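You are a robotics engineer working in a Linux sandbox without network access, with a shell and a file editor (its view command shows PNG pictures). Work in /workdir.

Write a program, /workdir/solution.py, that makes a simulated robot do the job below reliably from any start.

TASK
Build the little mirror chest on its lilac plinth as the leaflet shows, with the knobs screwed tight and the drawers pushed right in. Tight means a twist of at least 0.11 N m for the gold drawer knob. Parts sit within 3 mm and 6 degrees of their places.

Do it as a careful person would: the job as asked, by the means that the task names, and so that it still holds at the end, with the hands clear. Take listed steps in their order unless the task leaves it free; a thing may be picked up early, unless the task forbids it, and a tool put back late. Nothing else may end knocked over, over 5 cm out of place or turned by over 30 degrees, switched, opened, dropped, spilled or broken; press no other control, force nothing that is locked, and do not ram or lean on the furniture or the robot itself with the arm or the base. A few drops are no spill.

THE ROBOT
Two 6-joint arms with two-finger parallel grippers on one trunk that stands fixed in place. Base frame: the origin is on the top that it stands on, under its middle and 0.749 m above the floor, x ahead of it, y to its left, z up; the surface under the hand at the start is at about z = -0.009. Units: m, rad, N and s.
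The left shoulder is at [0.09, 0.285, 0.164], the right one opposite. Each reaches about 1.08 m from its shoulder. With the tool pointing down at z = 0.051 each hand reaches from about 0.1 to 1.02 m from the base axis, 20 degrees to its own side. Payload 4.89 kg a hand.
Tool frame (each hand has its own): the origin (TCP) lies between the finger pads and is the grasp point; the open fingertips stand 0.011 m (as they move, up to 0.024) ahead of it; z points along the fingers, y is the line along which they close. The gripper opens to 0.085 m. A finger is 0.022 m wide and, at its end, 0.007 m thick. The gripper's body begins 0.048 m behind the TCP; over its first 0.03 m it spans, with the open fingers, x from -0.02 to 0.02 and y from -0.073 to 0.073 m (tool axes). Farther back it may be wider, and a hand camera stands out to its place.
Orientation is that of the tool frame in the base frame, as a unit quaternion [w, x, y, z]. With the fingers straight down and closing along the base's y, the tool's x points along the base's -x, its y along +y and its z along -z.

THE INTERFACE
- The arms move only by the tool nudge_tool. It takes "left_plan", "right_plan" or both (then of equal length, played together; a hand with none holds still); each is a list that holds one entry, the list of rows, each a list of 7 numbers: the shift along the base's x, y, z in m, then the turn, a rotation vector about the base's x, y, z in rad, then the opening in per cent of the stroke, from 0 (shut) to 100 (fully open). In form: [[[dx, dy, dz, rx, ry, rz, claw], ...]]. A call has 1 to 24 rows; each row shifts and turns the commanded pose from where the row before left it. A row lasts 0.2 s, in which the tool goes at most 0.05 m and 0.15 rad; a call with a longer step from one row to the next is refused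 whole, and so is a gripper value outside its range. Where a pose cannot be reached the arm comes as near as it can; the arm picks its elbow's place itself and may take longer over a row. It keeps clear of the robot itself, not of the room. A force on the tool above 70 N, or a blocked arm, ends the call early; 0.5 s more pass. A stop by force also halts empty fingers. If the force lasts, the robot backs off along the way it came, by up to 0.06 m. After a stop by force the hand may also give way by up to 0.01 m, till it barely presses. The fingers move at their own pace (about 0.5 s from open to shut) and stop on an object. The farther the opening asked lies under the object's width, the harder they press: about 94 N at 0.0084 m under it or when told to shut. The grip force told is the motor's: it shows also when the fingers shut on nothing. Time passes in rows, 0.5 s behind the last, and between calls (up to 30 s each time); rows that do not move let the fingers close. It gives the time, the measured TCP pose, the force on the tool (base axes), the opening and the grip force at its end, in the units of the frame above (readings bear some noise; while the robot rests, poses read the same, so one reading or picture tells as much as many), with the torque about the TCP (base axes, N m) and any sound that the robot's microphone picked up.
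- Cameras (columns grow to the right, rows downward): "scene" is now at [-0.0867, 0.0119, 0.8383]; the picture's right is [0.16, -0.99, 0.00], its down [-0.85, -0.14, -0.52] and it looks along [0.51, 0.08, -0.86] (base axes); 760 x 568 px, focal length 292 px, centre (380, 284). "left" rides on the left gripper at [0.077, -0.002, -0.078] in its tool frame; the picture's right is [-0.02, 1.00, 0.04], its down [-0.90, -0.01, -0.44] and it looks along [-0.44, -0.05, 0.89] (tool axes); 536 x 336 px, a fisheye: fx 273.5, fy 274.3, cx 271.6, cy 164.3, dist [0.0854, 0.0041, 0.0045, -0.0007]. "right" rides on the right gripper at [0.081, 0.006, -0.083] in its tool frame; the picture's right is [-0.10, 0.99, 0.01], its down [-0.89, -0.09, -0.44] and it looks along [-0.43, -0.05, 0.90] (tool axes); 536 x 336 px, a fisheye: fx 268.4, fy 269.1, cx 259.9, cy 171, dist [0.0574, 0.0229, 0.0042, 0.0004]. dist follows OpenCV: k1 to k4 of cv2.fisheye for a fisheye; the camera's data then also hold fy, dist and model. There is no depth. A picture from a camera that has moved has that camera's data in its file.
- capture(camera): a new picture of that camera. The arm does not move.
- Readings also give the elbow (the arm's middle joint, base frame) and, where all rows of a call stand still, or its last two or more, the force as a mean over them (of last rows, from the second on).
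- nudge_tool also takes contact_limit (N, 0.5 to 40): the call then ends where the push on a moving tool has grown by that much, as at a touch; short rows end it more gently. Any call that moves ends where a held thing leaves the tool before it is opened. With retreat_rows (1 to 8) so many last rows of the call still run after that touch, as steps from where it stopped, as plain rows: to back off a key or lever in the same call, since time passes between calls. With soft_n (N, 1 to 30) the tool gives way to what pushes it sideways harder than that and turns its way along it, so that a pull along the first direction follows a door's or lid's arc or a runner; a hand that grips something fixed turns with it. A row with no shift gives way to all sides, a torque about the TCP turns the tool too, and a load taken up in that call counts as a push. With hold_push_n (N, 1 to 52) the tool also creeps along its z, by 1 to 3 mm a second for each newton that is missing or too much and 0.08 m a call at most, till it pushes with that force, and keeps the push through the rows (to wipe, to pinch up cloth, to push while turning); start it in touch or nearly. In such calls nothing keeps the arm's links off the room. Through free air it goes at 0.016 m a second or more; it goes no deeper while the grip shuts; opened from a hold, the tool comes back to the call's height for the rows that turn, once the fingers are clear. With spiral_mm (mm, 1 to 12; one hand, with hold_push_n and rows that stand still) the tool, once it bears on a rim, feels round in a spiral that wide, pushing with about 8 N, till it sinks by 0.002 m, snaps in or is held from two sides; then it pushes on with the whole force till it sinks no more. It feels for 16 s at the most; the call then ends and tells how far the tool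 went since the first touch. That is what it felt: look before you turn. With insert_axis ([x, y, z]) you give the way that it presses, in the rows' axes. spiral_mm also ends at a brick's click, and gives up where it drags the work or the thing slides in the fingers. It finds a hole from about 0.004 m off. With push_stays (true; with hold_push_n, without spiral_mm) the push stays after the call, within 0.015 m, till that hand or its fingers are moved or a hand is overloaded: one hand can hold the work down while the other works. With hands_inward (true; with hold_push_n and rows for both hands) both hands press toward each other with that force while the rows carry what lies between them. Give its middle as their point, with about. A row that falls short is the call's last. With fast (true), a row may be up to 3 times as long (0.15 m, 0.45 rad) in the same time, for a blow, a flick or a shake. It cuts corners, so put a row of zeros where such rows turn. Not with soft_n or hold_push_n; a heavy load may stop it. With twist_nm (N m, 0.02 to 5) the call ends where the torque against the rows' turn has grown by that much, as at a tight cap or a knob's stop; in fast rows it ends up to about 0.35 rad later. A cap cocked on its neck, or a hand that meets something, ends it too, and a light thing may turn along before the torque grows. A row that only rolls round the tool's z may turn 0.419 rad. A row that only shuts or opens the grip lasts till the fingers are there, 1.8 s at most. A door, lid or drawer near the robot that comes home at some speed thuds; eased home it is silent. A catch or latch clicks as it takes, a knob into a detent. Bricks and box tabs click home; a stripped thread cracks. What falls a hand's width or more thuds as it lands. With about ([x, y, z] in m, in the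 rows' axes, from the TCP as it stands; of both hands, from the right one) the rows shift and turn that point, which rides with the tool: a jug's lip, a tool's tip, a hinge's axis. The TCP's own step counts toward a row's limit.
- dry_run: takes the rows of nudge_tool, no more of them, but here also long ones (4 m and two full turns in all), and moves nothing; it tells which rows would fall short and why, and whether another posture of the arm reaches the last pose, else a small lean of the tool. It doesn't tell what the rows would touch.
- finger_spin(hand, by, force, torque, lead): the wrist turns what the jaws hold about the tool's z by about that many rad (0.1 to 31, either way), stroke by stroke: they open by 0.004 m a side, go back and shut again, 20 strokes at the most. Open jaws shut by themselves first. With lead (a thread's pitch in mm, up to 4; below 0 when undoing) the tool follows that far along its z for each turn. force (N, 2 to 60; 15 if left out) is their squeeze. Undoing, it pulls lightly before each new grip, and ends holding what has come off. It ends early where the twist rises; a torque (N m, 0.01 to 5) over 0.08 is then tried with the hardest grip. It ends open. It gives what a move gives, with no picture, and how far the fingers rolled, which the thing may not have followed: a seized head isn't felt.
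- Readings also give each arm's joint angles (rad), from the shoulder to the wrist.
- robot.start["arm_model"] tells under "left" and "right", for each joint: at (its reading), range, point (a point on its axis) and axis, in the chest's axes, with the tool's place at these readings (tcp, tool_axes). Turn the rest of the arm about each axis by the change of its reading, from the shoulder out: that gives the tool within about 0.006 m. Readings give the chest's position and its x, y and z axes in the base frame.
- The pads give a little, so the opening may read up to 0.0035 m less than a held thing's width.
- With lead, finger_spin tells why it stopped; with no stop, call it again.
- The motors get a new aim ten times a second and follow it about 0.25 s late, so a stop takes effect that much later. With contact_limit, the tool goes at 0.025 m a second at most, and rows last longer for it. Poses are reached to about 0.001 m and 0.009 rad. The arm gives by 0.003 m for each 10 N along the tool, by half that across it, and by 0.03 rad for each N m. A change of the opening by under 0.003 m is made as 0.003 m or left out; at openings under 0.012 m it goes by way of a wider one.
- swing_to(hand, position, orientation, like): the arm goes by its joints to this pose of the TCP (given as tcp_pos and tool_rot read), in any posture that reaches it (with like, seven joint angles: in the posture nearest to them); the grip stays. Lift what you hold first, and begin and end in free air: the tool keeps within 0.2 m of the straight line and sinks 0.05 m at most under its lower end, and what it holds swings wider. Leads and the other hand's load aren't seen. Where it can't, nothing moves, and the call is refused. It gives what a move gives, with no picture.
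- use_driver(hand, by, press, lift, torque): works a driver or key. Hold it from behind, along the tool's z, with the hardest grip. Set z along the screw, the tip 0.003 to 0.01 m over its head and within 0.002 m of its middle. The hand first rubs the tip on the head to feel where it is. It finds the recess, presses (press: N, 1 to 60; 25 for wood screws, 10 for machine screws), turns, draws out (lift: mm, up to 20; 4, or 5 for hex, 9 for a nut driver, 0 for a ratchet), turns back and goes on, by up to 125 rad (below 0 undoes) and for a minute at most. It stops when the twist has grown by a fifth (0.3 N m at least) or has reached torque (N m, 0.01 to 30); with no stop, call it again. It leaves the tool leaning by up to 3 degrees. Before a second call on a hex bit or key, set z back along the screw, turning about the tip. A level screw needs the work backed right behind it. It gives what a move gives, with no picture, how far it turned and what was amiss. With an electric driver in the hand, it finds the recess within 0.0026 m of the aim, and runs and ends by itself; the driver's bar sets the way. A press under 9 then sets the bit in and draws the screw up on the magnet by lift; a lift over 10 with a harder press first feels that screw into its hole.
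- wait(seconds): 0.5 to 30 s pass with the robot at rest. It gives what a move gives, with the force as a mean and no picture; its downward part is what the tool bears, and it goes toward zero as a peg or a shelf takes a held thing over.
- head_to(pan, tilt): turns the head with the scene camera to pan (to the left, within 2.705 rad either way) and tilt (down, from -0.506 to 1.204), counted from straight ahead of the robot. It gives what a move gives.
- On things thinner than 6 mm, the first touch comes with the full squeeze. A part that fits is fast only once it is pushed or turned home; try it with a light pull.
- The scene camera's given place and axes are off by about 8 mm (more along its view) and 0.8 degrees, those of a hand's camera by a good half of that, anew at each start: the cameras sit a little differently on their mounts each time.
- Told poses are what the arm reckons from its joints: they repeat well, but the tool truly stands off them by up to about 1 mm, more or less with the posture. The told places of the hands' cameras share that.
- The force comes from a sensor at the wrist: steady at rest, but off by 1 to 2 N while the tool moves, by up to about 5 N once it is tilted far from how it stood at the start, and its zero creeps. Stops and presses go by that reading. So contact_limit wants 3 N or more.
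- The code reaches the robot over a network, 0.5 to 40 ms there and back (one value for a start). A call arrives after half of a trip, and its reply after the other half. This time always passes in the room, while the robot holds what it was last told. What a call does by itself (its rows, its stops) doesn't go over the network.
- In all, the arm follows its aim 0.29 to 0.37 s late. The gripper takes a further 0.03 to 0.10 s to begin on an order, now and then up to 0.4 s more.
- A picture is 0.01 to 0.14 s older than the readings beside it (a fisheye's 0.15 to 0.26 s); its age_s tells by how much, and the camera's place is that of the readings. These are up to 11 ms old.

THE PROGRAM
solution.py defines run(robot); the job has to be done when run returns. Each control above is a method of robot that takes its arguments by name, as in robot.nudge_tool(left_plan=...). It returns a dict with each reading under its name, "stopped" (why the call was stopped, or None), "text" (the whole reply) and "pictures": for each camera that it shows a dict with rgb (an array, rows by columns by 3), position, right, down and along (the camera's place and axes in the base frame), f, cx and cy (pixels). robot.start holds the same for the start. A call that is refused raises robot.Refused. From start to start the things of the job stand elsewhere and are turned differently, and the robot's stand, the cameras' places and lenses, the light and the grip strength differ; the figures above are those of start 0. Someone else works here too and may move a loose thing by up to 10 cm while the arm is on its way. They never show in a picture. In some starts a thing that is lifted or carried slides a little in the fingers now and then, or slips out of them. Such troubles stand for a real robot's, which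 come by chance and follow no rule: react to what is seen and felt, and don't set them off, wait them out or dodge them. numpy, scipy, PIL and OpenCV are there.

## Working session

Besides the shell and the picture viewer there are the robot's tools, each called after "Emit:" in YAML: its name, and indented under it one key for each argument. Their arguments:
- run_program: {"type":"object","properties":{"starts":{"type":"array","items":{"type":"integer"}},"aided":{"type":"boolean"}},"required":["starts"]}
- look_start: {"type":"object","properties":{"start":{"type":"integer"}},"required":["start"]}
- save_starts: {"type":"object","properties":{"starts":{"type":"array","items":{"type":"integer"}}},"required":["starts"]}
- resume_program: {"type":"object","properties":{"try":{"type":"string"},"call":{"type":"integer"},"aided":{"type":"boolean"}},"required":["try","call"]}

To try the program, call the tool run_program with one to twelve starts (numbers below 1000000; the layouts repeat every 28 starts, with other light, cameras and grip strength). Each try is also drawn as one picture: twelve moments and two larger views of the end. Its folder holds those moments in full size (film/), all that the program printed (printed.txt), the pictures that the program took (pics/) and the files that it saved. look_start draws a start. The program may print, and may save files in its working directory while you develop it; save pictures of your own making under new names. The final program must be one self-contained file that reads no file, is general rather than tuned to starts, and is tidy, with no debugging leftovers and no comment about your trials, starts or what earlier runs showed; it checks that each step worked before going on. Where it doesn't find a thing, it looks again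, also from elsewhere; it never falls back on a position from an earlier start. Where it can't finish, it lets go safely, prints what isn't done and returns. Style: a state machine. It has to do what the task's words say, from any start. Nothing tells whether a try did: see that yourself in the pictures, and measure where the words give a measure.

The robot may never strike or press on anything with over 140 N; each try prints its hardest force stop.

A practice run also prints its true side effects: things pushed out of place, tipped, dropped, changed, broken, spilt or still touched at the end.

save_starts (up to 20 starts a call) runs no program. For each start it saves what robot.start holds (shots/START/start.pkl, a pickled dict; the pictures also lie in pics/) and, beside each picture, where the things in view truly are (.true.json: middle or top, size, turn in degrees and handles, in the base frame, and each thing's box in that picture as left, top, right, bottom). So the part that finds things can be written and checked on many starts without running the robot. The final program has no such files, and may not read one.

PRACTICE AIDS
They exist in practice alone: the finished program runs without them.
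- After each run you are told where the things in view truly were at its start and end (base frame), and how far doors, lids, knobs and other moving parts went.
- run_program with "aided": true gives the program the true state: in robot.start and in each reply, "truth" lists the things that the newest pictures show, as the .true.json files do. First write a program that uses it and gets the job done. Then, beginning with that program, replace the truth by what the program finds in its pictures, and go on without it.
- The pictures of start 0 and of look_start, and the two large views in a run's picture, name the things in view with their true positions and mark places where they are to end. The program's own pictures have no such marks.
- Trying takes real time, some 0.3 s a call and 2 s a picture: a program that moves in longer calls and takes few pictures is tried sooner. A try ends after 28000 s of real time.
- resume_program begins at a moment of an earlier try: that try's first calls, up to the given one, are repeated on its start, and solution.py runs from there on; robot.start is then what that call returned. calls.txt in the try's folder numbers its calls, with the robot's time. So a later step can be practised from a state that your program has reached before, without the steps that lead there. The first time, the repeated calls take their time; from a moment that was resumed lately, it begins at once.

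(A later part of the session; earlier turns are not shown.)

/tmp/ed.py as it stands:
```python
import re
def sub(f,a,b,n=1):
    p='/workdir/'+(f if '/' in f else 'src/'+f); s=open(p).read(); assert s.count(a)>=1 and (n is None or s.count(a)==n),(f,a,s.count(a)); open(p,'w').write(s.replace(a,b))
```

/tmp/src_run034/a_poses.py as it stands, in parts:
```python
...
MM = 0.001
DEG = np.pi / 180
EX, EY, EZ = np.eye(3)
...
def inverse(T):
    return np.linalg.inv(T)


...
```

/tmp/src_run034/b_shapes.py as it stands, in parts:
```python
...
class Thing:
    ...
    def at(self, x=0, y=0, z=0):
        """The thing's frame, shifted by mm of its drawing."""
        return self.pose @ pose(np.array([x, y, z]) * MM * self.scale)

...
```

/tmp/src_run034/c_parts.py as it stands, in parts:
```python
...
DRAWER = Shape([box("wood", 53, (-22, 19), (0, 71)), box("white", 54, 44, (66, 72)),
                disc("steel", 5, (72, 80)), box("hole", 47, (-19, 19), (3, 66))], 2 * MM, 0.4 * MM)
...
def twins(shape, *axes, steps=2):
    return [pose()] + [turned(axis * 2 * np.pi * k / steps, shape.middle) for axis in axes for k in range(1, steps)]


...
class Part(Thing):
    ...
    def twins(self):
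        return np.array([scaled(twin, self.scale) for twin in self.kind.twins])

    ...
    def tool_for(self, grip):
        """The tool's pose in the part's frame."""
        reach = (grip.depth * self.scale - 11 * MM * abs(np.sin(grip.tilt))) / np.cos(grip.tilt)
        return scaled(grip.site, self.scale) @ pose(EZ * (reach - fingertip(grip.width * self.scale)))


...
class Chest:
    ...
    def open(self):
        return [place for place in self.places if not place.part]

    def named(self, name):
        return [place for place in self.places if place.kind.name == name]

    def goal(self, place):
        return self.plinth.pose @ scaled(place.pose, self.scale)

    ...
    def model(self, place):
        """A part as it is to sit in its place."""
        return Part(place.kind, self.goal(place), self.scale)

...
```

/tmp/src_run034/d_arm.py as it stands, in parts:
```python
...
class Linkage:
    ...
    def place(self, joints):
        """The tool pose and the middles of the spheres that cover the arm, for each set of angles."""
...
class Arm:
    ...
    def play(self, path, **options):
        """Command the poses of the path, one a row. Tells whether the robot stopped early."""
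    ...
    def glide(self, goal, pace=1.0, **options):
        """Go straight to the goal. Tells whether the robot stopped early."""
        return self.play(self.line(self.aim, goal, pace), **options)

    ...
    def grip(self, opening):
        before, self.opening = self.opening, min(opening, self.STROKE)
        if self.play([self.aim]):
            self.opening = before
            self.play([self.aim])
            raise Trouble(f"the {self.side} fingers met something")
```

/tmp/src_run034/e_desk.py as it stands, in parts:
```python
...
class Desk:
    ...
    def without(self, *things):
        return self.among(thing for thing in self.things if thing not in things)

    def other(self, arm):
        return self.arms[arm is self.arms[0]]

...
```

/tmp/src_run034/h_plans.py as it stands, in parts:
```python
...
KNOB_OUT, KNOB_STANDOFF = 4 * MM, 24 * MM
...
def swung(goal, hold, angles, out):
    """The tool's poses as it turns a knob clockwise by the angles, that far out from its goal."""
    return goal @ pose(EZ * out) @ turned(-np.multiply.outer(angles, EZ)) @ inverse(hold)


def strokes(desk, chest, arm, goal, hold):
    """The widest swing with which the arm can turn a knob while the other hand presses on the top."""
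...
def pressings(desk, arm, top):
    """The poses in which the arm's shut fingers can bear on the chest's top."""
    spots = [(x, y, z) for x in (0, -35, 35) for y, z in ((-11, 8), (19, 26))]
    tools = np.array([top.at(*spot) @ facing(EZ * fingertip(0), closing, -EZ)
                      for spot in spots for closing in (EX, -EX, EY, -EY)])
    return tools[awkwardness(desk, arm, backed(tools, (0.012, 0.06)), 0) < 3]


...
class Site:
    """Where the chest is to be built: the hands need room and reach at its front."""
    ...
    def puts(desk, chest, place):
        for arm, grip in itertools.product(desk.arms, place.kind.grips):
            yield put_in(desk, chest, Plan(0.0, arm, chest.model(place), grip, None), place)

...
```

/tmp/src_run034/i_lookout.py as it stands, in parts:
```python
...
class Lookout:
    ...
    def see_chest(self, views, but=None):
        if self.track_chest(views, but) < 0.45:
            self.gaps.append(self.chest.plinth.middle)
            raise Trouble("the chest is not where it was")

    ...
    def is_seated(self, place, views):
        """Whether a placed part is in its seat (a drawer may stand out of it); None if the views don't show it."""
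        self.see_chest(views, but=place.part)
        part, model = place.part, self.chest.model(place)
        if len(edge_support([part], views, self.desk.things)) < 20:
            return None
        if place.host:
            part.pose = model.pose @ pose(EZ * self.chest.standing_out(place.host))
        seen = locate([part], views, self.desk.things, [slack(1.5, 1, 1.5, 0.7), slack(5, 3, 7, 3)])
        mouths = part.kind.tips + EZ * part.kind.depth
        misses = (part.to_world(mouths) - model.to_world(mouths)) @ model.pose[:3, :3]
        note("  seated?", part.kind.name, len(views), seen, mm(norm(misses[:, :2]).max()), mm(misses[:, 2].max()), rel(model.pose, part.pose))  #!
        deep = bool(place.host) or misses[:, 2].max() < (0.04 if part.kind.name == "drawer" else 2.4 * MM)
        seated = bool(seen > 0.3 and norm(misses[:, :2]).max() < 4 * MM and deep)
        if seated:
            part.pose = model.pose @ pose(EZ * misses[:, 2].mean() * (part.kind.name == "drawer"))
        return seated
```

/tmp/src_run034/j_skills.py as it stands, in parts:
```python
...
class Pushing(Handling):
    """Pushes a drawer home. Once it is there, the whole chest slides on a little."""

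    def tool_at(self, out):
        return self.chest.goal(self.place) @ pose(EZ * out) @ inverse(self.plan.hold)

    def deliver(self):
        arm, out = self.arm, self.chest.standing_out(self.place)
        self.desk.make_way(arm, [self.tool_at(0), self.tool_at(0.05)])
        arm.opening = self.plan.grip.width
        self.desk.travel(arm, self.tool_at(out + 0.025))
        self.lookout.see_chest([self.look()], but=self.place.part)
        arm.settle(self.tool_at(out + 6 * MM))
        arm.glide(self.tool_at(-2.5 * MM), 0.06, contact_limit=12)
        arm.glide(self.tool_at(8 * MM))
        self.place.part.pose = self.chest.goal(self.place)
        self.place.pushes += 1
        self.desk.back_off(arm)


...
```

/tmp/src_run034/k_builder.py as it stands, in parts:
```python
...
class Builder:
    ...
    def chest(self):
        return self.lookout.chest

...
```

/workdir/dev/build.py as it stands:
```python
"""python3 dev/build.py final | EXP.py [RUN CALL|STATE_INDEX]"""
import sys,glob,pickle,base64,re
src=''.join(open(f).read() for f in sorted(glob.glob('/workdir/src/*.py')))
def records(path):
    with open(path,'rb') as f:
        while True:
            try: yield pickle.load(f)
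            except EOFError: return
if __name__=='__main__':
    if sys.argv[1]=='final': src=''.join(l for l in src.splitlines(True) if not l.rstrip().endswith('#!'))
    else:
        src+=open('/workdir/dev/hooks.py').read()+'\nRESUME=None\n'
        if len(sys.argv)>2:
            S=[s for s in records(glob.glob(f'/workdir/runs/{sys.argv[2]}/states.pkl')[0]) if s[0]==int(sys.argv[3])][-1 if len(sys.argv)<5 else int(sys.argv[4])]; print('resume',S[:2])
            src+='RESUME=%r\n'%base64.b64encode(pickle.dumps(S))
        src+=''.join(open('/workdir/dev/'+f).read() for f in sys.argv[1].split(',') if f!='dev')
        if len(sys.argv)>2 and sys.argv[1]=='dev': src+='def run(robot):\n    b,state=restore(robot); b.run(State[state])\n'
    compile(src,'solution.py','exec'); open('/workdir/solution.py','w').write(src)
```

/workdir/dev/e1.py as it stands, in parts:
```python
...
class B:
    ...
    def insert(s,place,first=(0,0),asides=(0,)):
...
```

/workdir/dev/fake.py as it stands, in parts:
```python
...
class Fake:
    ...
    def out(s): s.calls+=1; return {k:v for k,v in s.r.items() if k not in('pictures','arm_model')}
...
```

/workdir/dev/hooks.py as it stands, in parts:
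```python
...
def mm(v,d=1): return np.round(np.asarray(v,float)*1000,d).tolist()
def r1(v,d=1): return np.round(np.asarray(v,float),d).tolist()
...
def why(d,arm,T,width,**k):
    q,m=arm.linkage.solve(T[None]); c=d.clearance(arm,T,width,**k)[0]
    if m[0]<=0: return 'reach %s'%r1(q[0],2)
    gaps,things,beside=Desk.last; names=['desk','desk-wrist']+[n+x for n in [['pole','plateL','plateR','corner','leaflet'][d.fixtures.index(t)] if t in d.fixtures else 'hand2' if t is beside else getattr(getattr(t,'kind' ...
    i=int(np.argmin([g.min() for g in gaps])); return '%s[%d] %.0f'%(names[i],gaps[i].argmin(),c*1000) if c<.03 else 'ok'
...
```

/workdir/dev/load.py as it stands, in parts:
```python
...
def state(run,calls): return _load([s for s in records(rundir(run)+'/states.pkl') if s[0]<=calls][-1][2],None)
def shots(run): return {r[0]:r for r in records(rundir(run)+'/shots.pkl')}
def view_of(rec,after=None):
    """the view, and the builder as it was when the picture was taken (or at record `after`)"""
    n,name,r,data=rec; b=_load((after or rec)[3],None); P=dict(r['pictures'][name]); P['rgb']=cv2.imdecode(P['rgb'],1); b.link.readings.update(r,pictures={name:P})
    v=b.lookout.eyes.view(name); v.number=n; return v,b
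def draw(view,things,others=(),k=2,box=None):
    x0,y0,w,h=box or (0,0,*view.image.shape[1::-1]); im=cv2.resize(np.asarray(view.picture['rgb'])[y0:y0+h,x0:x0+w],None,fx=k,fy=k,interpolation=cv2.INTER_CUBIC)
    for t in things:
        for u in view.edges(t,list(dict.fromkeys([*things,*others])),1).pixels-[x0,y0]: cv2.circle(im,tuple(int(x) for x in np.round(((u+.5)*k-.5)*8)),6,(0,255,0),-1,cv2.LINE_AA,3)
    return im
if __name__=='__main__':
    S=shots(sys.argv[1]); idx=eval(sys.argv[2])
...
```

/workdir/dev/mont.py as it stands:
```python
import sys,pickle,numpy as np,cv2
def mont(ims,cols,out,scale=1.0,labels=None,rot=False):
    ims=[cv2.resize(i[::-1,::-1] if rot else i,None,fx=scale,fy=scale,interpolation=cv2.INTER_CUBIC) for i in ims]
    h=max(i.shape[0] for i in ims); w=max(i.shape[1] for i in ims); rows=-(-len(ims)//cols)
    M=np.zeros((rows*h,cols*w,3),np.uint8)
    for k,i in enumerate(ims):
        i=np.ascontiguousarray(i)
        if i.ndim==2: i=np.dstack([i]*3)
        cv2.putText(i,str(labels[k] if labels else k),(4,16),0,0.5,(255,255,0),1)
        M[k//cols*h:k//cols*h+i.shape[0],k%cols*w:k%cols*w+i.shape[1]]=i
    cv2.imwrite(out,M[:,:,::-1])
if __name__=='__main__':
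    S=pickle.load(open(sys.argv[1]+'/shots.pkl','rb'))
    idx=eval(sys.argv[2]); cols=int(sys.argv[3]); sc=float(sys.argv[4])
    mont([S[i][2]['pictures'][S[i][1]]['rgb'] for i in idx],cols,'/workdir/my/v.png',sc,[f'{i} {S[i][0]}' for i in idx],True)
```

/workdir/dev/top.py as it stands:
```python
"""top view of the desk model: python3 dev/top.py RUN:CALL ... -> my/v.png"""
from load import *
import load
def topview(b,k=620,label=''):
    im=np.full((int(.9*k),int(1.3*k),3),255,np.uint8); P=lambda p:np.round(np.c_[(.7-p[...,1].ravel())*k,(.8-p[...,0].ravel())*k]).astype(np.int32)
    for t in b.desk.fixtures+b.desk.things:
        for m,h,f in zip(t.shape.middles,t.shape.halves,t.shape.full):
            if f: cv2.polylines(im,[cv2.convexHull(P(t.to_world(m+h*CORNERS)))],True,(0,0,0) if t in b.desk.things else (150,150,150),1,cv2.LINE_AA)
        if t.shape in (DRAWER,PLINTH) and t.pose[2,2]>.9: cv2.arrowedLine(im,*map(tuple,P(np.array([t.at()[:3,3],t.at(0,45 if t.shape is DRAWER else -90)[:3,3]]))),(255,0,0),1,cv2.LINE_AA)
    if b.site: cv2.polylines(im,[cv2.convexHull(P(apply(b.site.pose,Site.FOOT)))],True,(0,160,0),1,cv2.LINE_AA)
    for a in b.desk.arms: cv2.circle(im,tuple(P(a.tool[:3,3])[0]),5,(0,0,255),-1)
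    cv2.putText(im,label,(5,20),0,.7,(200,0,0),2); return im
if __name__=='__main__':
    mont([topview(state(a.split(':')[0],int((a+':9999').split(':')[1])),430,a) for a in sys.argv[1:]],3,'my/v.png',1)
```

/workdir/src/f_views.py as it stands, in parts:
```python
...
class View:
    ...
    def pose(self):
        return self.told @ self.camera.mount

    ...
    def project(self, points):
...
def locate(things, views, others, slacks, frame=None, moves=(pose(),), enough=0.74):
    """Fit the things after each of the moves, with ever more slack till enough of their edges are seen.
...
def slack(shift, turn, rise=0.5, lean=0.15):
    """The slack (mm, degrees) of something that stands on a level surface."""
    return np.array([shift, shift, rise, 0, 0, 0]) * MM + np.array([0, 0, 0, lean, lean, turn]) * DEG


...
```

```bash
cd /workdir && grep "site\| plan \|chest 0" runs/034_start31/log.txt | awk '$3!="chest" || ($5~/[2-9]\./ || $6~/[2-9]\./)' | cut -c1-140 | head -40; cat > /tmp/t5.py <<'E'
exec(open('/workdir/dev/load.py').read().split("if __name__")[0])
b=state('034_start31',894); c=b.chest; d=b.desk; pl=c.open[0]; print(mm(c.plinth.pose[:3,3]),mm(c.goal(pl)[:3,3]))
knob=[p for p in b.lookout.loose if p.kind.name=='knob'][0]
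for p in Site.puts(d,c,pl):
    T=c.goal(pl)@pose(EZ*.005)@knob.twins@knob.tool_for(p.grip); T=T[T[:,2,2]<-.3]
    print(p.arm.side,round(p.grip.tilt/DEG),p.cost,[[why(d,p.arm,t@pose(-EZ*x),.029) for x in(0,.07)] for t in T])
    if len(T):
        s=strokes(d,c,p.arm,c.goal(pl),p.hold); print('   ',r1(np.array(s[:3])/DEG),len(pressings(d,d.other(p.arm),c.named('top')[0].part)))
        print('   ',[why(d,p.arm,t,.029) for t in swung(c.goal(pl),p.hold,np.arange(-70,71,10)*DEG,KNOB_OUT)])
E
python3 /tmp/t5.py; cd dev; python3 top.py 034_start31:100 034_start31:894
```

```text
  115 #89 site [33.4, 54.7, -0.0, -0.0, -0.0, -63.0] 11.59 ['drawer', 'drawer']
  115 #89 plan Handling drawer right 3.4 tilt 0.0
  175 #106 plan Seating long wall right 3.41 tilt 0.0
  234 #138   chest 0.95 [-2.9, 0.2, -0.1, 0.0, 0.0, 0.3]
  234 #138 plan Dragging long wall left 1.11 tilt 0.0
  262 #154 plan Seating short wall right 3.55 tilt 0.0
  312 #187 plan Seating short wall right 3.51 tilt 0.0
  365 #220 plan Seating short wall right 3.52 tilt 0.0
  420 #251 plan Seating short wall right 3.77 tilt 0.0
  467 #282 plan Seating top right 4.34 tilt 0.0
  522 #323 plan Sliding drawer right 4.84 tilt 55.0
  570 #355 plan Pushing drawer right 1.62 tilt 45.0
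  585 #365 plan Sliding drawer right 4.66 tilt 45.0
  642 #402 plan Pushing drawer right 1.46 tilt 45.0
  658 #413 plan Sliding drawer left 6.41 tilt 25.0
  716 #448 plan Pushing drawer left 1.97 tilt 45.0
  731 #458   chest 0.73 [-0.5, 6.9, 0.2, -0.0, -0.0, 2.9]
  731 #458 plan Pushing drawer left 1.77 tilt 45.0
  742 #467   chest 0.7 [-0.6, 6.8, 0.1, -0.0, -0.0, 2.9]
  742 #467 plan Pushing drawer left 1.85 tilt 45.0
  754 #477   chest 0.71 [0.2, 7.1, 0.1, -0.0, -0.0, 3.5]
  754 #477 plan Pushing drawer left 2.0 tilt 45.0
  764 #486   chest 0.69 [-0.3, 6.1, 0.1, -0.0, -0.0, 2.7]
  764 #486 plan Pushing drawer left 2.11 tilt 45.0
  775 #495   chest 0.67 [-0.1, 6.6, 0.1, -0.0, -0.0, 3.1]
  775 #495 plan Screwing knob left 4.7 tilt 55.0
 1137 #684 plan Screwing knob left 4.46 tilt 45.0
 1479 #864 plan Pushing drawer right 2.61 tilt 45.0
 1501 #876 plan Handling knob left 3.49 tilt 0.0
 1537 #894 plan Handling knob right 4.99 tilt 45.0
 1566 #910 plan Handling knob left 7.54 tilt 45.0
 1646 #957 plan Handling knob right 7.33 tilt 45.0
 1677 #976 plan Handling knob left 6.6 tilt 0.0
 1712 #995 plan Handling knob left 10.54 tilt 45.0
 1739 #1011 plan Handling knob right 10.99 tilt 45.0
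 1769 #1028 plan Handling knob left 13.62 tilt 0.0
 1802 #1045 plan Handling knob right 14.2 tilt 45.0
 1836 #1065 plan Handling knob left 17.54 tilt 45.0
 1865 #1081 plan Handling knob right 17.99 tilt 45.0
 1897 #1100 plan Handling knob left 20.62 tilt 0.0
[208.8, -62.7, -4.7] [178.5, 5.9, 34.1]
left 55 inf [['reach [0.38, 1.41, 2.84, 5.19, 0.77, -1.74]', 'reach [-0.43, -2.33, 2.91, 0.24, 0.45, 3.1]'], ['reach [0.47, 0.33, 2.85, 3.61, 0.89, -1.74]', 'reach [0.22, -0.43, 2.9, 2.69, 0.81, -2.05]'], ['drawer[0] 2', 'ok'], ['drawer[0] 2', 'ok'], ['rack/plinth[0] 2', 'leaflet-arm[23] -9']]
    [0.0, 0.0, 0.0] 18
    ['desk-wrist[4] -72', 'leaflet-arm[23] -45', 'leaflet-arm[23] -24', 'desk[501] -7', 'drawer[0] 1', 'drawer[0] 1', 'drawer[0] 1', 'drawer[0] 1', 'drawer[0] 1', 'drawer[0] 1', 'drawer[0] 1', 'drawer[0] 1', 'drawer[0] 1', 'reach [0.47, 0.34, 2.85, 3.61, 0.9, -1.73]', 'reach [0.45, 0.7, 2.9, 4.2, 0.86, -1.74]']
left 45 inf [['reach [0.19, 1.48, 2.87, 5.0, 0.46, -2.05]', 'reach [-0.61, -1.47, 2.99, 0.61, 0.62, 2.52]'], ['reach [0.32, 0.38, 2.86, 3.46, 0.68, -1.98]', 'reach [0.04, -0.4, 2.88, 2.34, 0.67, -2.43]'], ['drawer[0] 2', 'ok'], ['drawer[0] 2', 'ok'], ['desk[501] -1', 'leaflet-arm[23] -15']]
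    [0.0, 0.0, 0.0] 18
    ['desk-wrist[4] -67', 'leaflet-arm[23] -40', 'leaflet-arm[23] -21', 'desk[501] -9', 'desk[501] -1', 'drawer[0] 1', 'drawer[0] 1', 'drawer[0] 1', 'drawer[0] 1', 'drawer[0] 1', 'drawer[0] 1', 'drawer[0] 1', 'wrist-self[2] -25', 'reach [0.33, 0.38, 2.86, 3.47, 0.68, -1.97]', 'reach [0.29, 0.74, 2.92, 4.02, 0.62, -2.01]']
left 0 inf []
right 55 inf [['rack/plinth[0] 2', 'arm-other[27] -386'], ['drawer[0] 2', 'ok'], ['reach [0.98, 0.48, 1.75, 1.62, 1.56, -3.12]', 'reach [0.98, 0.49, 1.56, 1.44, 1.56, -3.12]'], ['drawer[0] 2', 'ok'], ['rack/plinth[0] 2', 'leaflet-arm[23] -9']]
    [0.0, 0.0, 0.0] 24
    ['drawer[0] 1', 'drawer[0] 1', 'drawer[0] 1', 'reach [0.92, 0.47, 1.78, 1.63, 1.45, 3.01]', 'reach [0.98, 0.48, 1.75, 1.62, 1.56, -3.12]', 'drawer[0] 1', 'drawer[0] 1', 'drawer[0] 1', 'drawer[0] 1', 'drawer[0] 1', 'drawer[0] 1', 'pole-arm[8] -13', 'pole-arm[8] -24', 'rail-arm[25] -48', 'desk-wrist[4] -72']
right 45 inf [['desk[434] -1', 'arm-other[27] -194'], ['drawer[0] 2', 'ok'], ['reach [0.98, 0.59, 1.61, 1.42, 1.55, -3.13]', 'reach [0.98, 0.63, 1.4, 1.24, 1.56, -3.13]'], ['drawer[0] 2', 'ok'], ['desk[501] -1', 'leaflet-arm[23] -15']]
    [0.0, 0.0, 0.0] 24
    ['leaflet-arm[19] -80', 'leaflet-arm[19] -56', 'leaflet-arm[19] -31', 'desk[501] -9', 'desk[501] -1', 'drawer[0] 1', 'drawer[0] 1', 'drawer[0] 1', 'drawer[0] 1', 'drawer[0] 1', 'reach [0.98, 0.59, 1.62, 1.42, 1.55, -3.12]', 'drawer[0] 1', 'drawer[0] 1', 'drawer[0] 1', 'drawer[0] 1']
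right 0 inf []
```

View /workdir/my/v.png

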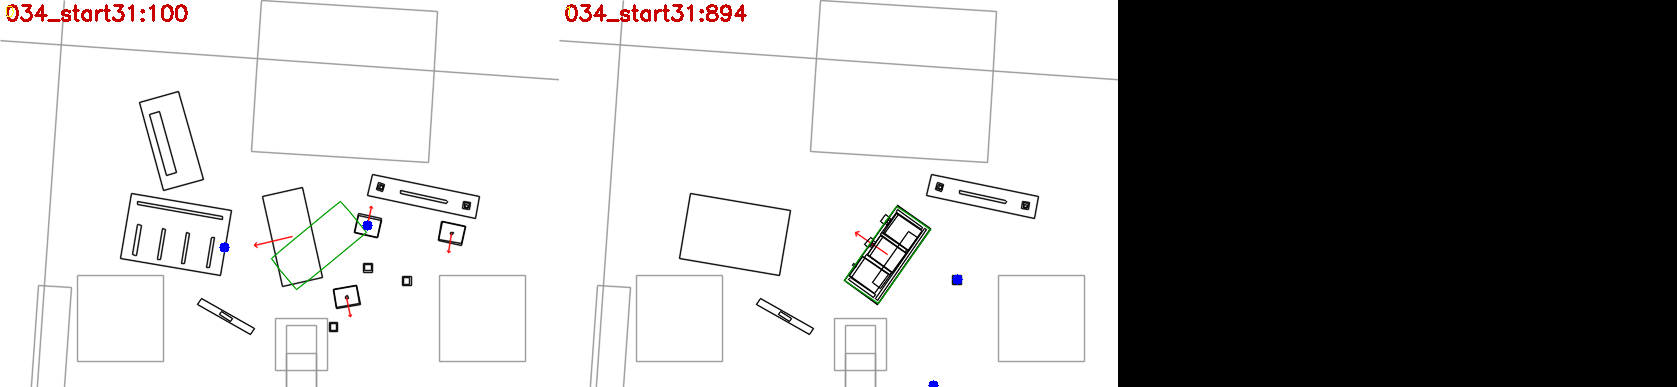

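```bash
cd /workdir && awk '{n=substr($2,2)+0} n>=413 && n<=495' runs/034_start31/log.txt | grep -v "== " | cut -c1-150; python3 - <<'E'
exec(open('/workdir/dev/load.py').read().split("if __name__")[0])
S=shots('034_start31'); ks=[k for k in S if 420<k<=496]+[k for k in S if 850<k<=877]; print(ks)
ks=[k for k in ks if k>440][:9]
mont([np.asarray(view_of(S[k])[0].picture['rgb']) for k in ks],3,'my/v.png',1,ks,False)
E
```

```text
  658 #413   chest 0.83 [-0.3, 0.6, 0.4, -0.1, 0.0, -0.1]
  658 #413   seated? drawer 1 0.71 0.9 -0.0 [0.1, -0.5, -0.2, -0.8, 0.4, -0.2]
  658 #413 plan Sliding drawer left 6.41 tilt 25.0
  669 #417   part drawer 0.73 327 0.73 [-0.2, 0.0, 0.0, -0.1, 0.0, 0.2]
  679 #424   grip 54.7 55.1 [-0.5, 0.5, 1.0]
  687 #428   chest 0.78 [-0.3, 0.5, 0.4, -0.0, -0.0, 0.3]
  694 #432   chest 0.74 [0.3, -0.1, 0.4, -0.1, 0.0, -0.3]
  694 #432   load 0.84 2 [0.0, -0.1, 0.2, -0.1, 0.3, 0.3]
  694 #432   host [0.0, 0.0, -0.0, -0.0, -0.0, -0.0]
  694 #432   host [0.0, -0.0, 0.0, 0.0, -0.0, 0.0]
  697 #435   chest 0.77 [0.0, -0.1, 0.2, 0.0, -0.0, 0.0]
  699 #437   chest 0.73 [0.3, -0.0, 0.4, -0.1, 0.0, -0.3]
  699 #437   load 0.68 2 [-0.1, 0.3, -0.4, -0.1, 0.1, 0.0]
  701 #438   lined up 1 [0.0, 2.0] [[-0.4, -0.1, -0.1], [-0.2, -0.1, 1.0]]
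  705 #440   pushed [-1.0, 1.9, 63.5, -0.1, -0.7, -0.1] [-0.7, 0.4, -1.8]
  706 #442   chest 0.75 [-0.2, -0.1, 0.5, -0.0, -0.0, 0.0]
  712 #444   pushed [-1.0, 1.7, 27.4, -0.1, -0.7, -0.1] [-0.1, 0.7, -2.1]
  716 #448   chest 0.77 [0.2, -0.1, 0.3, -0.0, 0.0, 0.0]
  716 #448   seated? drawer 1 0.8 2.0 27.4 [-1.4, 0.1, 27.2, 0.1, -0.5, -0.0]
  716 #448 plan Pushing drawer left 1.97 tilt 45.0
  722 #452   chest 0.73 [-0.4, -0.0, 0.4, -0.1, 0.0, -0.0]
  731 #458   chest 0.73 [-0.5, 6.9, 0.2, -0.0, -0.0, 2.9]
  731 #458   seated? drawer 1 0.65 3.7 6.3 [-0.9, -2.7, 6.2, 0.5, -0.4, 0.2]
  731 #458 plan Pushing drawer left 1.77 tilt 45.0
  735 #461   chest 0.73 [0.0, -0.5, 0.3, -0.0, -0.0, 0.0]
  742 #467   chest 0.7 [-0.6, 6.8, 0.1, -0.0, -0.0, 2.9]
  742 #467   seated? drawer 1 0.59 3.7 6.3 [-0.8, -2.8, 6.2, 0.5, -0.2, 0.2]
  742 #467 plan Pushing drawer left 1.85 tilt 45.0
  745 #470   chest 0.69 [0.1, -0.0, 0.5, -0.1, -0.0, 0.1]
  754 #477   chest 0.71 [0.2, 7.1, 0.1, -0.0, -0.0, 3.5]
  754 #477   seated? drawer 1 0.62 3.7 6.2 [-0.9, -2.7, 6.1, 0.5, -0.2, 0.3]
  754 #477 plan Pushing drawer left 2.0 tilt 45.0
  757 #480   chest 0.72 [0.0, -0.3, 0.2, -0.0, -0.0, -0.0]
  764 #486   chest 0.69 [-0.3, 6.1, 0.1, -0.0, -0.0, 2.7]
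  764 #486   seated? drawer 1 0.45 3.7 6.3 [-0.6, -2.5, 6.0, 0.5, -0.6, 0.4]
  764 #486 plan Pushing drawer left 2.11 tilt 45.0
  768 #489   chest 0.67 [0.1, -0.2, 0.5, -0.0, -0.0, -0.0]
  775 #495   chest 0.67 [-0.1, 6.6, 0.1, -0.0, -0.0, 3.1]
  775 #495   seated? drawer 1 0.53 3.5 6.4 [-1.0, -2.8, 6.3, 0.3, -0.3, 0.0]
  775 #495 plan Screwing knob left 4.7 tilt 55.0
[428, 432, 435, 437, 442, 448, 452, 458, 461, 467, 470, 477, 480, 486, 489, 495, 857, 861, 864, 868, 876]
```

View /workdir/my/v.png

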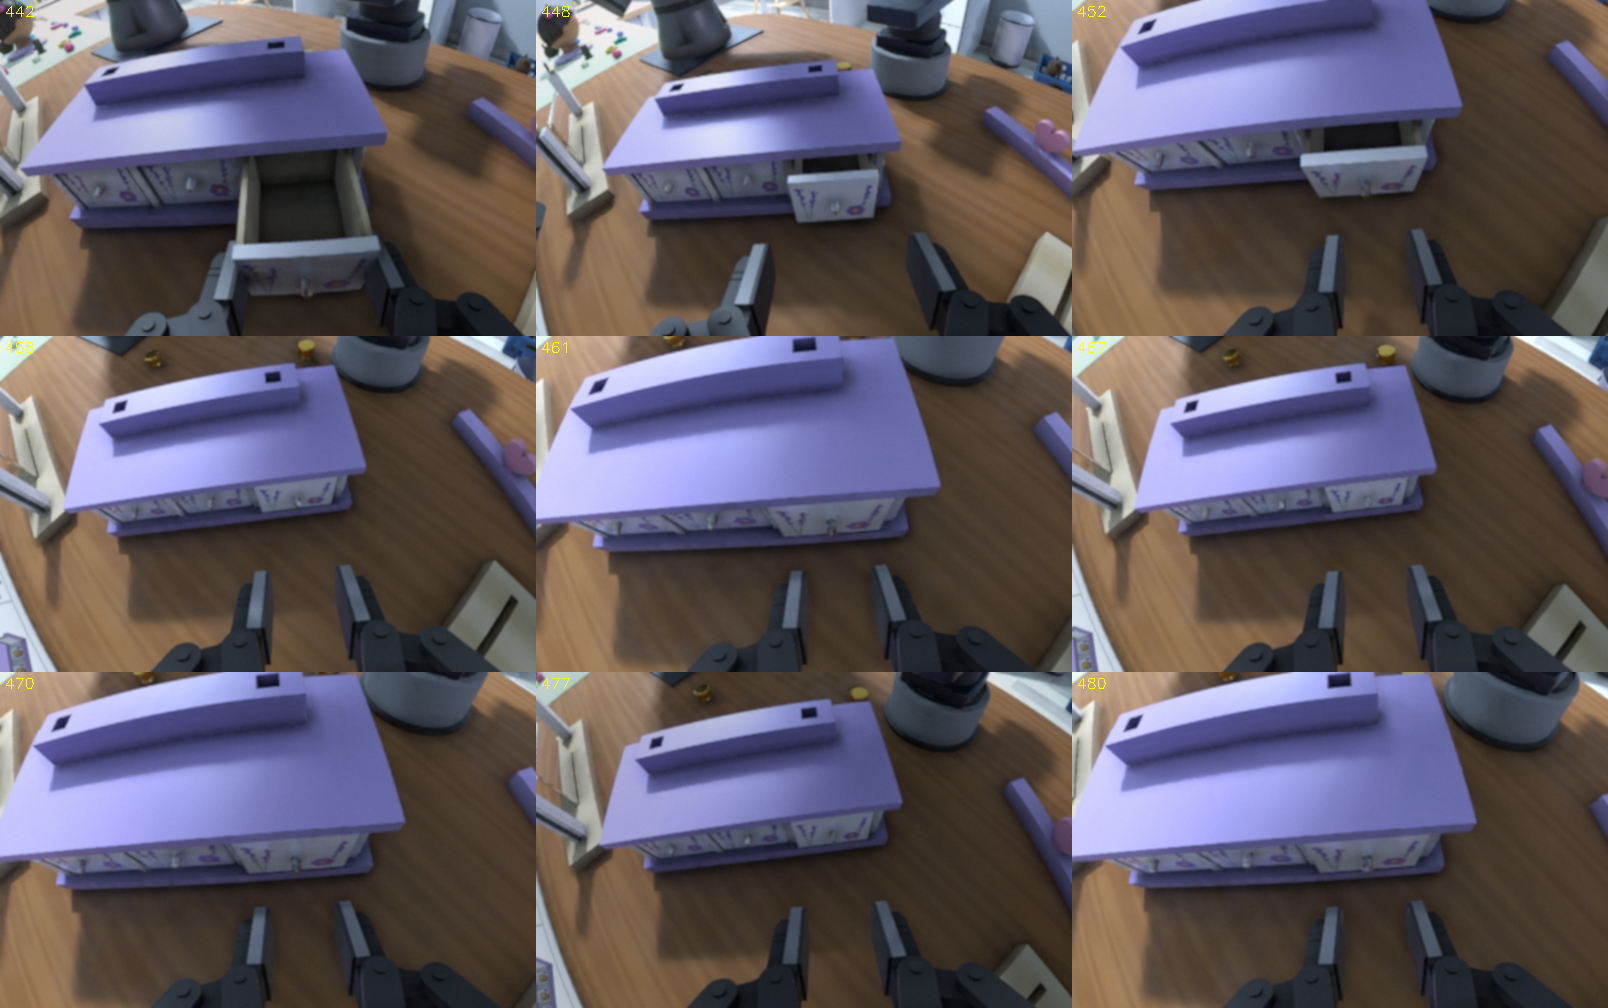

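```bash
cd /workdir && grep -h -A3 "plan Pushing" runs/03[014]_*/log.txt | grep "seated? drawer" | awk '{printf "%s ",$8}'; echo; grep -h -B3 "plan Pushing" runs/03[014]_*/log.txt | grep "seated? drawer" | awk '$8>15{printf "%s ",$9}' | tr -d '[,'; echo;  cat > /tmp/ed1.py <<'E'
import sys; sys.path.insert(0,'/workdir/dev')
from ed import sub
sub('j_skills.py','''    """Pushes a drawer home. Once it is there, the whole chest slides on a little."""

    def tool_at(self, out):
        return self.chest.goal(self.place) @ pose(EZ * out) @ inverse(self.plan.hold)
''','''    """Pushes a drawer home. Once it is there, the whole chest slides on a little.

    The rim of its face can catch on a wall, so a further push sways from side to side.
    """

    def tool_at(self, out, aside=0.0):
        return self.chest.goal(self.place) @ pose((aside, 0, out)) @ inverse(self.plan.hold)
''')
sub('j_skills.py','''        arm.glide(self.tool_at(-2.5 * MM), 0.06, contact_limit=12)
''','''        if self.place.pushes and out > 4 * MM:
            sways = itertools.cycle(np.array([0, 2, 0, -2]) * MM)
            arm.play(list(map(self.tool_at, np.arange(out + 2 * MM, 0, -0.7 * MM), sways)), contact_limit=12)
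        arm.glide(self.tool_at(-2.5 * MM), 0.06, contact_limit=12)
''')
sub('i_lookout.py','''        seen = locate([part], views, self.desk.things, [slack(1.5, 1, 1.5, 0.7), slack(5, 3, 7, 3)])
''','''        slides = pose(np.outer((0, 4, 8) if part.shape is DRAWER else 0, model.pose[:3, 2]) * MM)
        seen = locate([part], views, self.desk.things, [slack(1.5, 1, 1.5, 0.7), slack(5, 3, 7, 3)], moves=slides)
''')
E
python3 /tmp/ed1.py; cat > /tmp/t6.py <<'E'
exec(open('/workdir/dev/load.py').read().split("if __name__")[0])
import re
log=[]; note=lambda *a:log.append(a)
for d in sorted(glob.glob('runs/034_*')):
    run=d[5:]; S=shots(run); out=[]
    for l in open(d+'/log.txt'):
        w=l.split()
        if w[2:5]==['seated?','drawer','1']:
            v,b=view_of(S[int(w[1][1:])]); ok=b.lookout.is_seated(b.job.place,[v]); a=log[-1]
            out.append('%s/%s>%.1f/%.1f%s'%(w[6],w[7],a[4],a[5],'' if ok else '!'))
    print(run[-2:],*out)
E
python3 /tmp/t6.py
```

```text
0.1 0.6 -0.4 -0.3 0.1 0.2 0.5 0.6 0.8 -0.0 0.3 0.3 0.9 0.6 1.7 -0.6 0.1 1.4 0.2 -0.6 0.2 0.3 0.5 -0.6 -0.2 -0.1 -0.6 0.6 -0.3 -0.2 0.5 -0.8 0.9 1.2 0.2 0.2 1.0 -0.4 0.6 -0.4 0.2 0.6 0.9 0.1 -0.9 -0.7 -0.5 -0.7 0.9 0.9 0.6 0.9 0.6 0.1 0.9 -0.3 1.3 0.0 0.5 -0.3 0.7 -1.2 1.0 -1.2 0.1 0.2 -0.2 1.2 0.1 0.2 -0.4 0.2 -1.4 0.0 0.9 -1.4 0.1 0.8 0.2 0.6 0.2 0.8 -0.1 -0.6 0.1 0.1 0.3 -0.1 -0.5 -1.2 -0.3 -1.2 0.8 0.8 
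28 1.4/27.8>1.5/27.8 0.3/-0.1>0.3/-0.1 1.2/27.9>1.2/27.9 1.0/0.3>1.8/2.7 1.4/27.3>1.4/27.3 0.9/-0.0>0.8/-0.0 0.5/-0.1>0.8/7.9
29 0.6/26.1>0.6/26.1 1.1/0.4>0.4/0.3 1.2/28.6>1.2/28.6 0.5/-0.2>0.5/-0.2 0.2/28.1>0.2/28.1 0.4/0.3>2.0/1.3 0.9/-0.3>0.3/7.9 1.2/-0.2>2.6/5.0 1.0/-0.4>3.2/7.4
30 1.5/28.7>1.5/28.7 0.7/-0.1>0.7/-0.2 0.4/28.2>0.4/28.2 0.2/0.1>0.2/0.2 0.3/27.7>0.3/27.7 0.0/-0.1>1.8/3.7 0.5/-0.2>0.9/4.1 0.3/-0.1>2.8/4.5
31 0.9/29.1>0.9/29.1 0.5/0.3>0.5/0.3 0.3/28.9>0.8/29.4 0.9/-0.0>0.9/0.1 2.0/27.4>2.0/27.4 3.7/6.3>1.5/8.2 3.7/6.3>1.2/8.2 3.7/6.2>1.3/8.1 3.7/6.3>1.4/8.1 3.5/6.4>1.5/8.2 0.5/-0.0>0.6/-0.0
36 0.3/28.2>0.3/28.2 1.6/-0.4>0.1/7.7 1.2/28.2>1.2/28.2 1.1/0.4>0.3/7.8 1.7/27.9>1.7/27.9 1.0/-0.2>1.0/-0.2 0.7/-0.3>0.4/8.1 0.5/-0.1>0.4/-0.0
37 0.1/28.2>0.1/28.2 0.2/0.2>0.2/0.2 0.8/28.7>0.7/28.6 0.8/-0.1>0.9/-0.1 0.5/28.6>0.5/28.6 0.4/0.3>0.4/0.3 0.3/-0.0>1.2/4.0 0.1/0.0>0.3/7.7
42 1.1/29.1>1.5/29.5 1.7/0.3>0.2/7.8 0.3/28.8>0.3/28.8 0.4/0.3>0.4/0.3 0.8/28.1>0.8/28.1 0.6/0.3>0.6/0.3 0.1/-0.1>0.1/-0.1 0.1/-0.0>0.1/-0.0
43 0.2/28.1>0.2/28.1 0.4/0.4>5.6/2.6! 0.8/28.0>0.8/28.0 0.6/0.4>0.6/0.4 0.2/27.9>0.2/27.9 0.4/0.2>0.4/0.3 0.2/-0.0>0.3/7.6
46
47 0.2/27.7>0.2/27.7 0.2/-0.0>2.2/3.2 0.8/28.9>0.8/28.9 0.3/-0.2>2.0/3.5 0.4/28.5>0.4/28.5 1.6/0.2>2.9/4.0 0.7/-0.4>1.4/4.1 1.0/-0.0>2.8/3.9 0.6/-0.2>2.7/3.5
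49 0.5/27.7>0.5/27.7 0.2/-0.1>0.2/-0.1 1.1/28.1>1.1/28.1 1.2/0.4>1.9/1.2 0.2/28.8>0.8/29.1 0.3/-0.1>0.4/-0.1 0.0/-0.1>1.7/3.7 0.1/-0.1>0.1/-0.1 0.4/-0.0>0.4/-0.0
54 1.4/28.4>1.4/28.4 2.1/1.1>3.8/5.4 0.7/27.3>0.8/27.3 0.7/-0.2>1.6/-0.4 1.0/28.6>1.0/28.6 0.5/0.2>1.0/0.4 0.4/0.0>3.5/7.9
```

```bash
cd /workdir && cat > /tmp/t7.py <<'E'
exec(open('/workdir/dev/load.py').read().split("if __name__")[0])
ims=[];tags=[]
for run,idx in(('034_start36',(1,3,6)),('034_start43',(1,6)),('034_start47',(1,5)),('034_start31',(5,)),('034_start54',(1,))):
    S=shots(run); ns=[int(l.split()[1][1:]) for l in open('runs/'+run+'/log.txt') if l.split()[2:5]==['seated?','drawer','1']]
    for i in idx:
        v,b=view_of(S[ns[i]]); b.lookout.see_chest([v],but=b.job.place.part); p=b.job.place.part; p.pose=b.chest.goal(b.job.place)
        c=v.project(p.at(0,0,72)[:3,3]).astype(int); x0,y0=np.clip(c-[90,70],0,[356,216])
        ims.append(draw(v,[p],b.desk.things,3,(x0,y0,180,120))); tags.append(run[-2:]+':%d'%ns[i])
mont(ims,3,'my/v.png',1,tags,False)
E
python3 /tmp/t7.py >/dev/null
```

```text
(no output)
```

View /workdir/my/v.png

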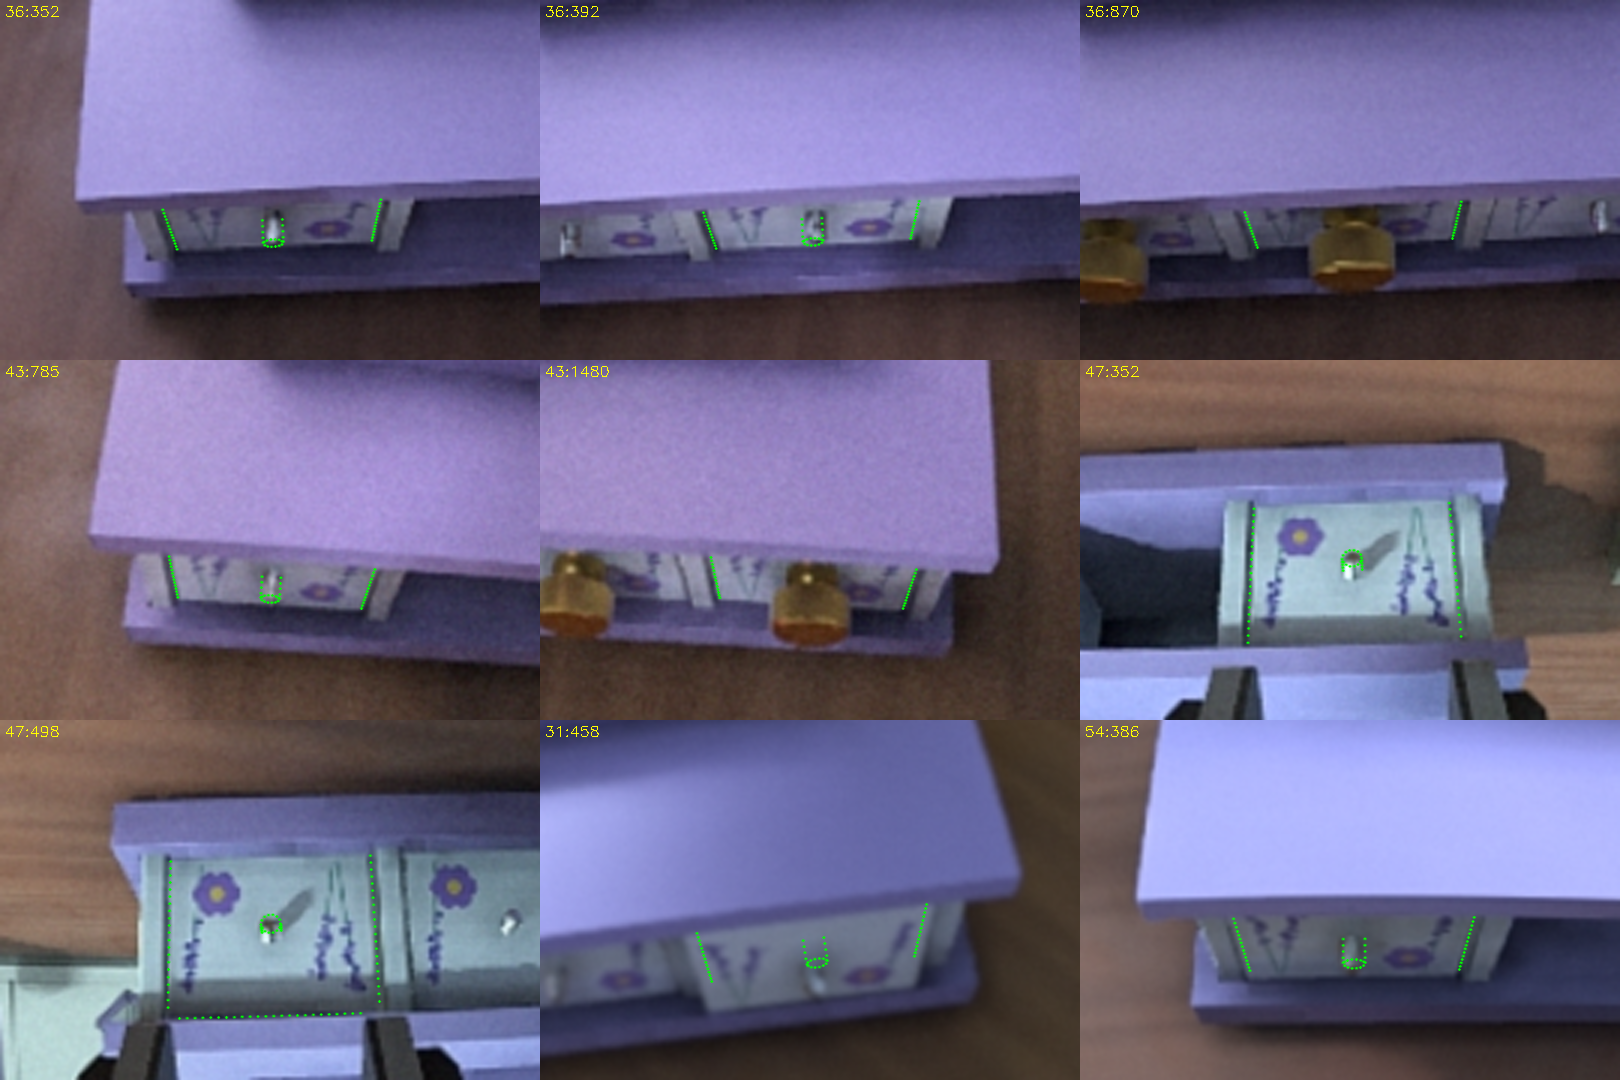

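```bash
cd /workdir && cat > /tmp/ed1.py <<'E'
import sys; sys.path.insert(0,'/workdir/dev')
from ed import sub
sub('i_lookout.py','''        slides = pose(np.outer((0, 4, 8) if part.shape is DRAWER else 0, model.pose[:3, 2]) * MM)
        seen = locate([part], views, self.desk.things, [slack(1.5, 1, 1.5, 0.7), slack(5, 3, 7, 3)], moves=slides)
''','''        if part.shape is DRAWER:
            seen = locate([part], views, self.desk.without(self.chest.plinth).things, [slack(2, 1), slack(6, 2)],
                          moves=pose(np.outer((0, 4, 8), model.pose[:3, 2]) * MM), enough=0.5)
        else:
            seen = locate([part], views, self.desk.things, [slack(1.5, 1, 1.5, 0.7), slack(5, 3, 7, 3)])
''')
E
python3 /tmp/ed1.py; sed -i "s|out.append('%s/%s>%.1f/%.1f%s'%(w\[6\],w\[7\],a\[4\],a\[5\],'' if ok else '!'))|out.append('%s>%.1f/%.1f@%d%s'%(w[7],a[4],a[5],100*a[3],'' if ok else '!'))|" /tmp/t6.py; python3 /tmp/t6.py
```

```text
28 27.8>1.5/27.7@82 -0.1>0.2/-0.3@80 27.9>1.2/27.8@85 0.3>1.0/0.0@87 27.3>1.4/26.9@80 -0.0>0.9/-0.1@62 -0.1>0.6/7.3@81
29 26.1>0.5/26.1@75 0.4>0.3/-0.1@65 28.6>0.7/26.5@73 -0.2>0.3/-0.8@54 28.1>0.2/28.3@89 0.3>0.3/-0.3@78 -0.3>0.8/0.0@93 -0.2>0.9/8.4@50 -0.4>0.2/-2.3@56
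30 28.7>1.5/28.6@88 -0.1>0.7/0.2@71 28.2>0.2/28.1@84 0.1>0.1/-0.4@79 27.7>0.2/28.0@81 -0.1>0.2/-0.4@67 -0.2>0.5/-0.3@94 -0.1>0.2/-0.7@70
31 29.1>0.9/29.1@92 0.3>0.4/-0.3@76 28.9>0.1/29.0@87 -0.0>0.6/0.2@73 27.4>2.0/27.4@79 6.3>1.5/8.0@71 6.3>1.2/8.2@73 6.2>1.4/8.0@70 6.3>1.4/7.8@68 6.4>1.5/8.1@69 -0.0>0.6/0.1@81
36 28.2>0.3/28.2@89 -0.4>0.5/-0.1@76 28.2>1.2/28.3@88 0.4>1.0/-0.1@87 27.9>1.7/27.7@81 -0.2>1.0/-0.8@87 -0.3>0.7/-0.4@93 -0.1>0.2/7.6@69
37 28.2>0.1/28.3@89 0.2>0.1/-0.2@84 28.7>0.7/28.5@78 -0.1>0.9/-0.6@73 28.6>0.5/28.8@83 0.3>0.3/0.1@88 -0.0>0.3/0.1@92 0.0>0.3/7.6@69
42 29.1>1.1/29.2@84 0.3>1.2/0.0@71 28.8>0.3/28.9@85 0.3>0.4/-0.1@75 28.1>0.8/28.2@84 0.3>0.6/-0.2@78 -0.1>0.0/-0.1@72 -0.0>0.1/-0.0@60
43 28.1>0.1/28.1@86 0.4>0.3/0.0@81 28.0>0.8/28.1@88 0.4>0.5/0.1@87 27.9>0.2/28.1@86 0.2>0.3/-0.1@83 -0.0>0.2/-0.1@96
46
47 27.7>0.1/27.9@80 -0.0>0.0/0.1@77 28.9>0.8/28.6@85 -0.2>0.2/-0.5@71 28.5>0.3/28.2@77 0.2>0.5/-0.8@75 -0.4>0.2/-0.4@58 -0.0>0.9/-0.7@56 -0.2>0.6/-0.8@70
49 27.7>0.6/28.2@87 -0.1>0.0/-0.3@86 28.1>1.1/28.3@90 0.4>1.1/0.3@85 28.8>0.2/28.9@91 -0.1>0.4/-0.2@88 -0.1>0.1/-0.1@82 -0.1>0.1/-0.1@97 -0.0>0.4/-0.3@97
54 28.4>1.4/28.4@85 1.1>0.7/1.1@70 27.3>0.8/27.2@75 -0.2>0.2/-0.7@57 28.6>1.0/28.6@84 0.2>0.4/-0.3@68 0.0>0.4/-0.9@53
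```

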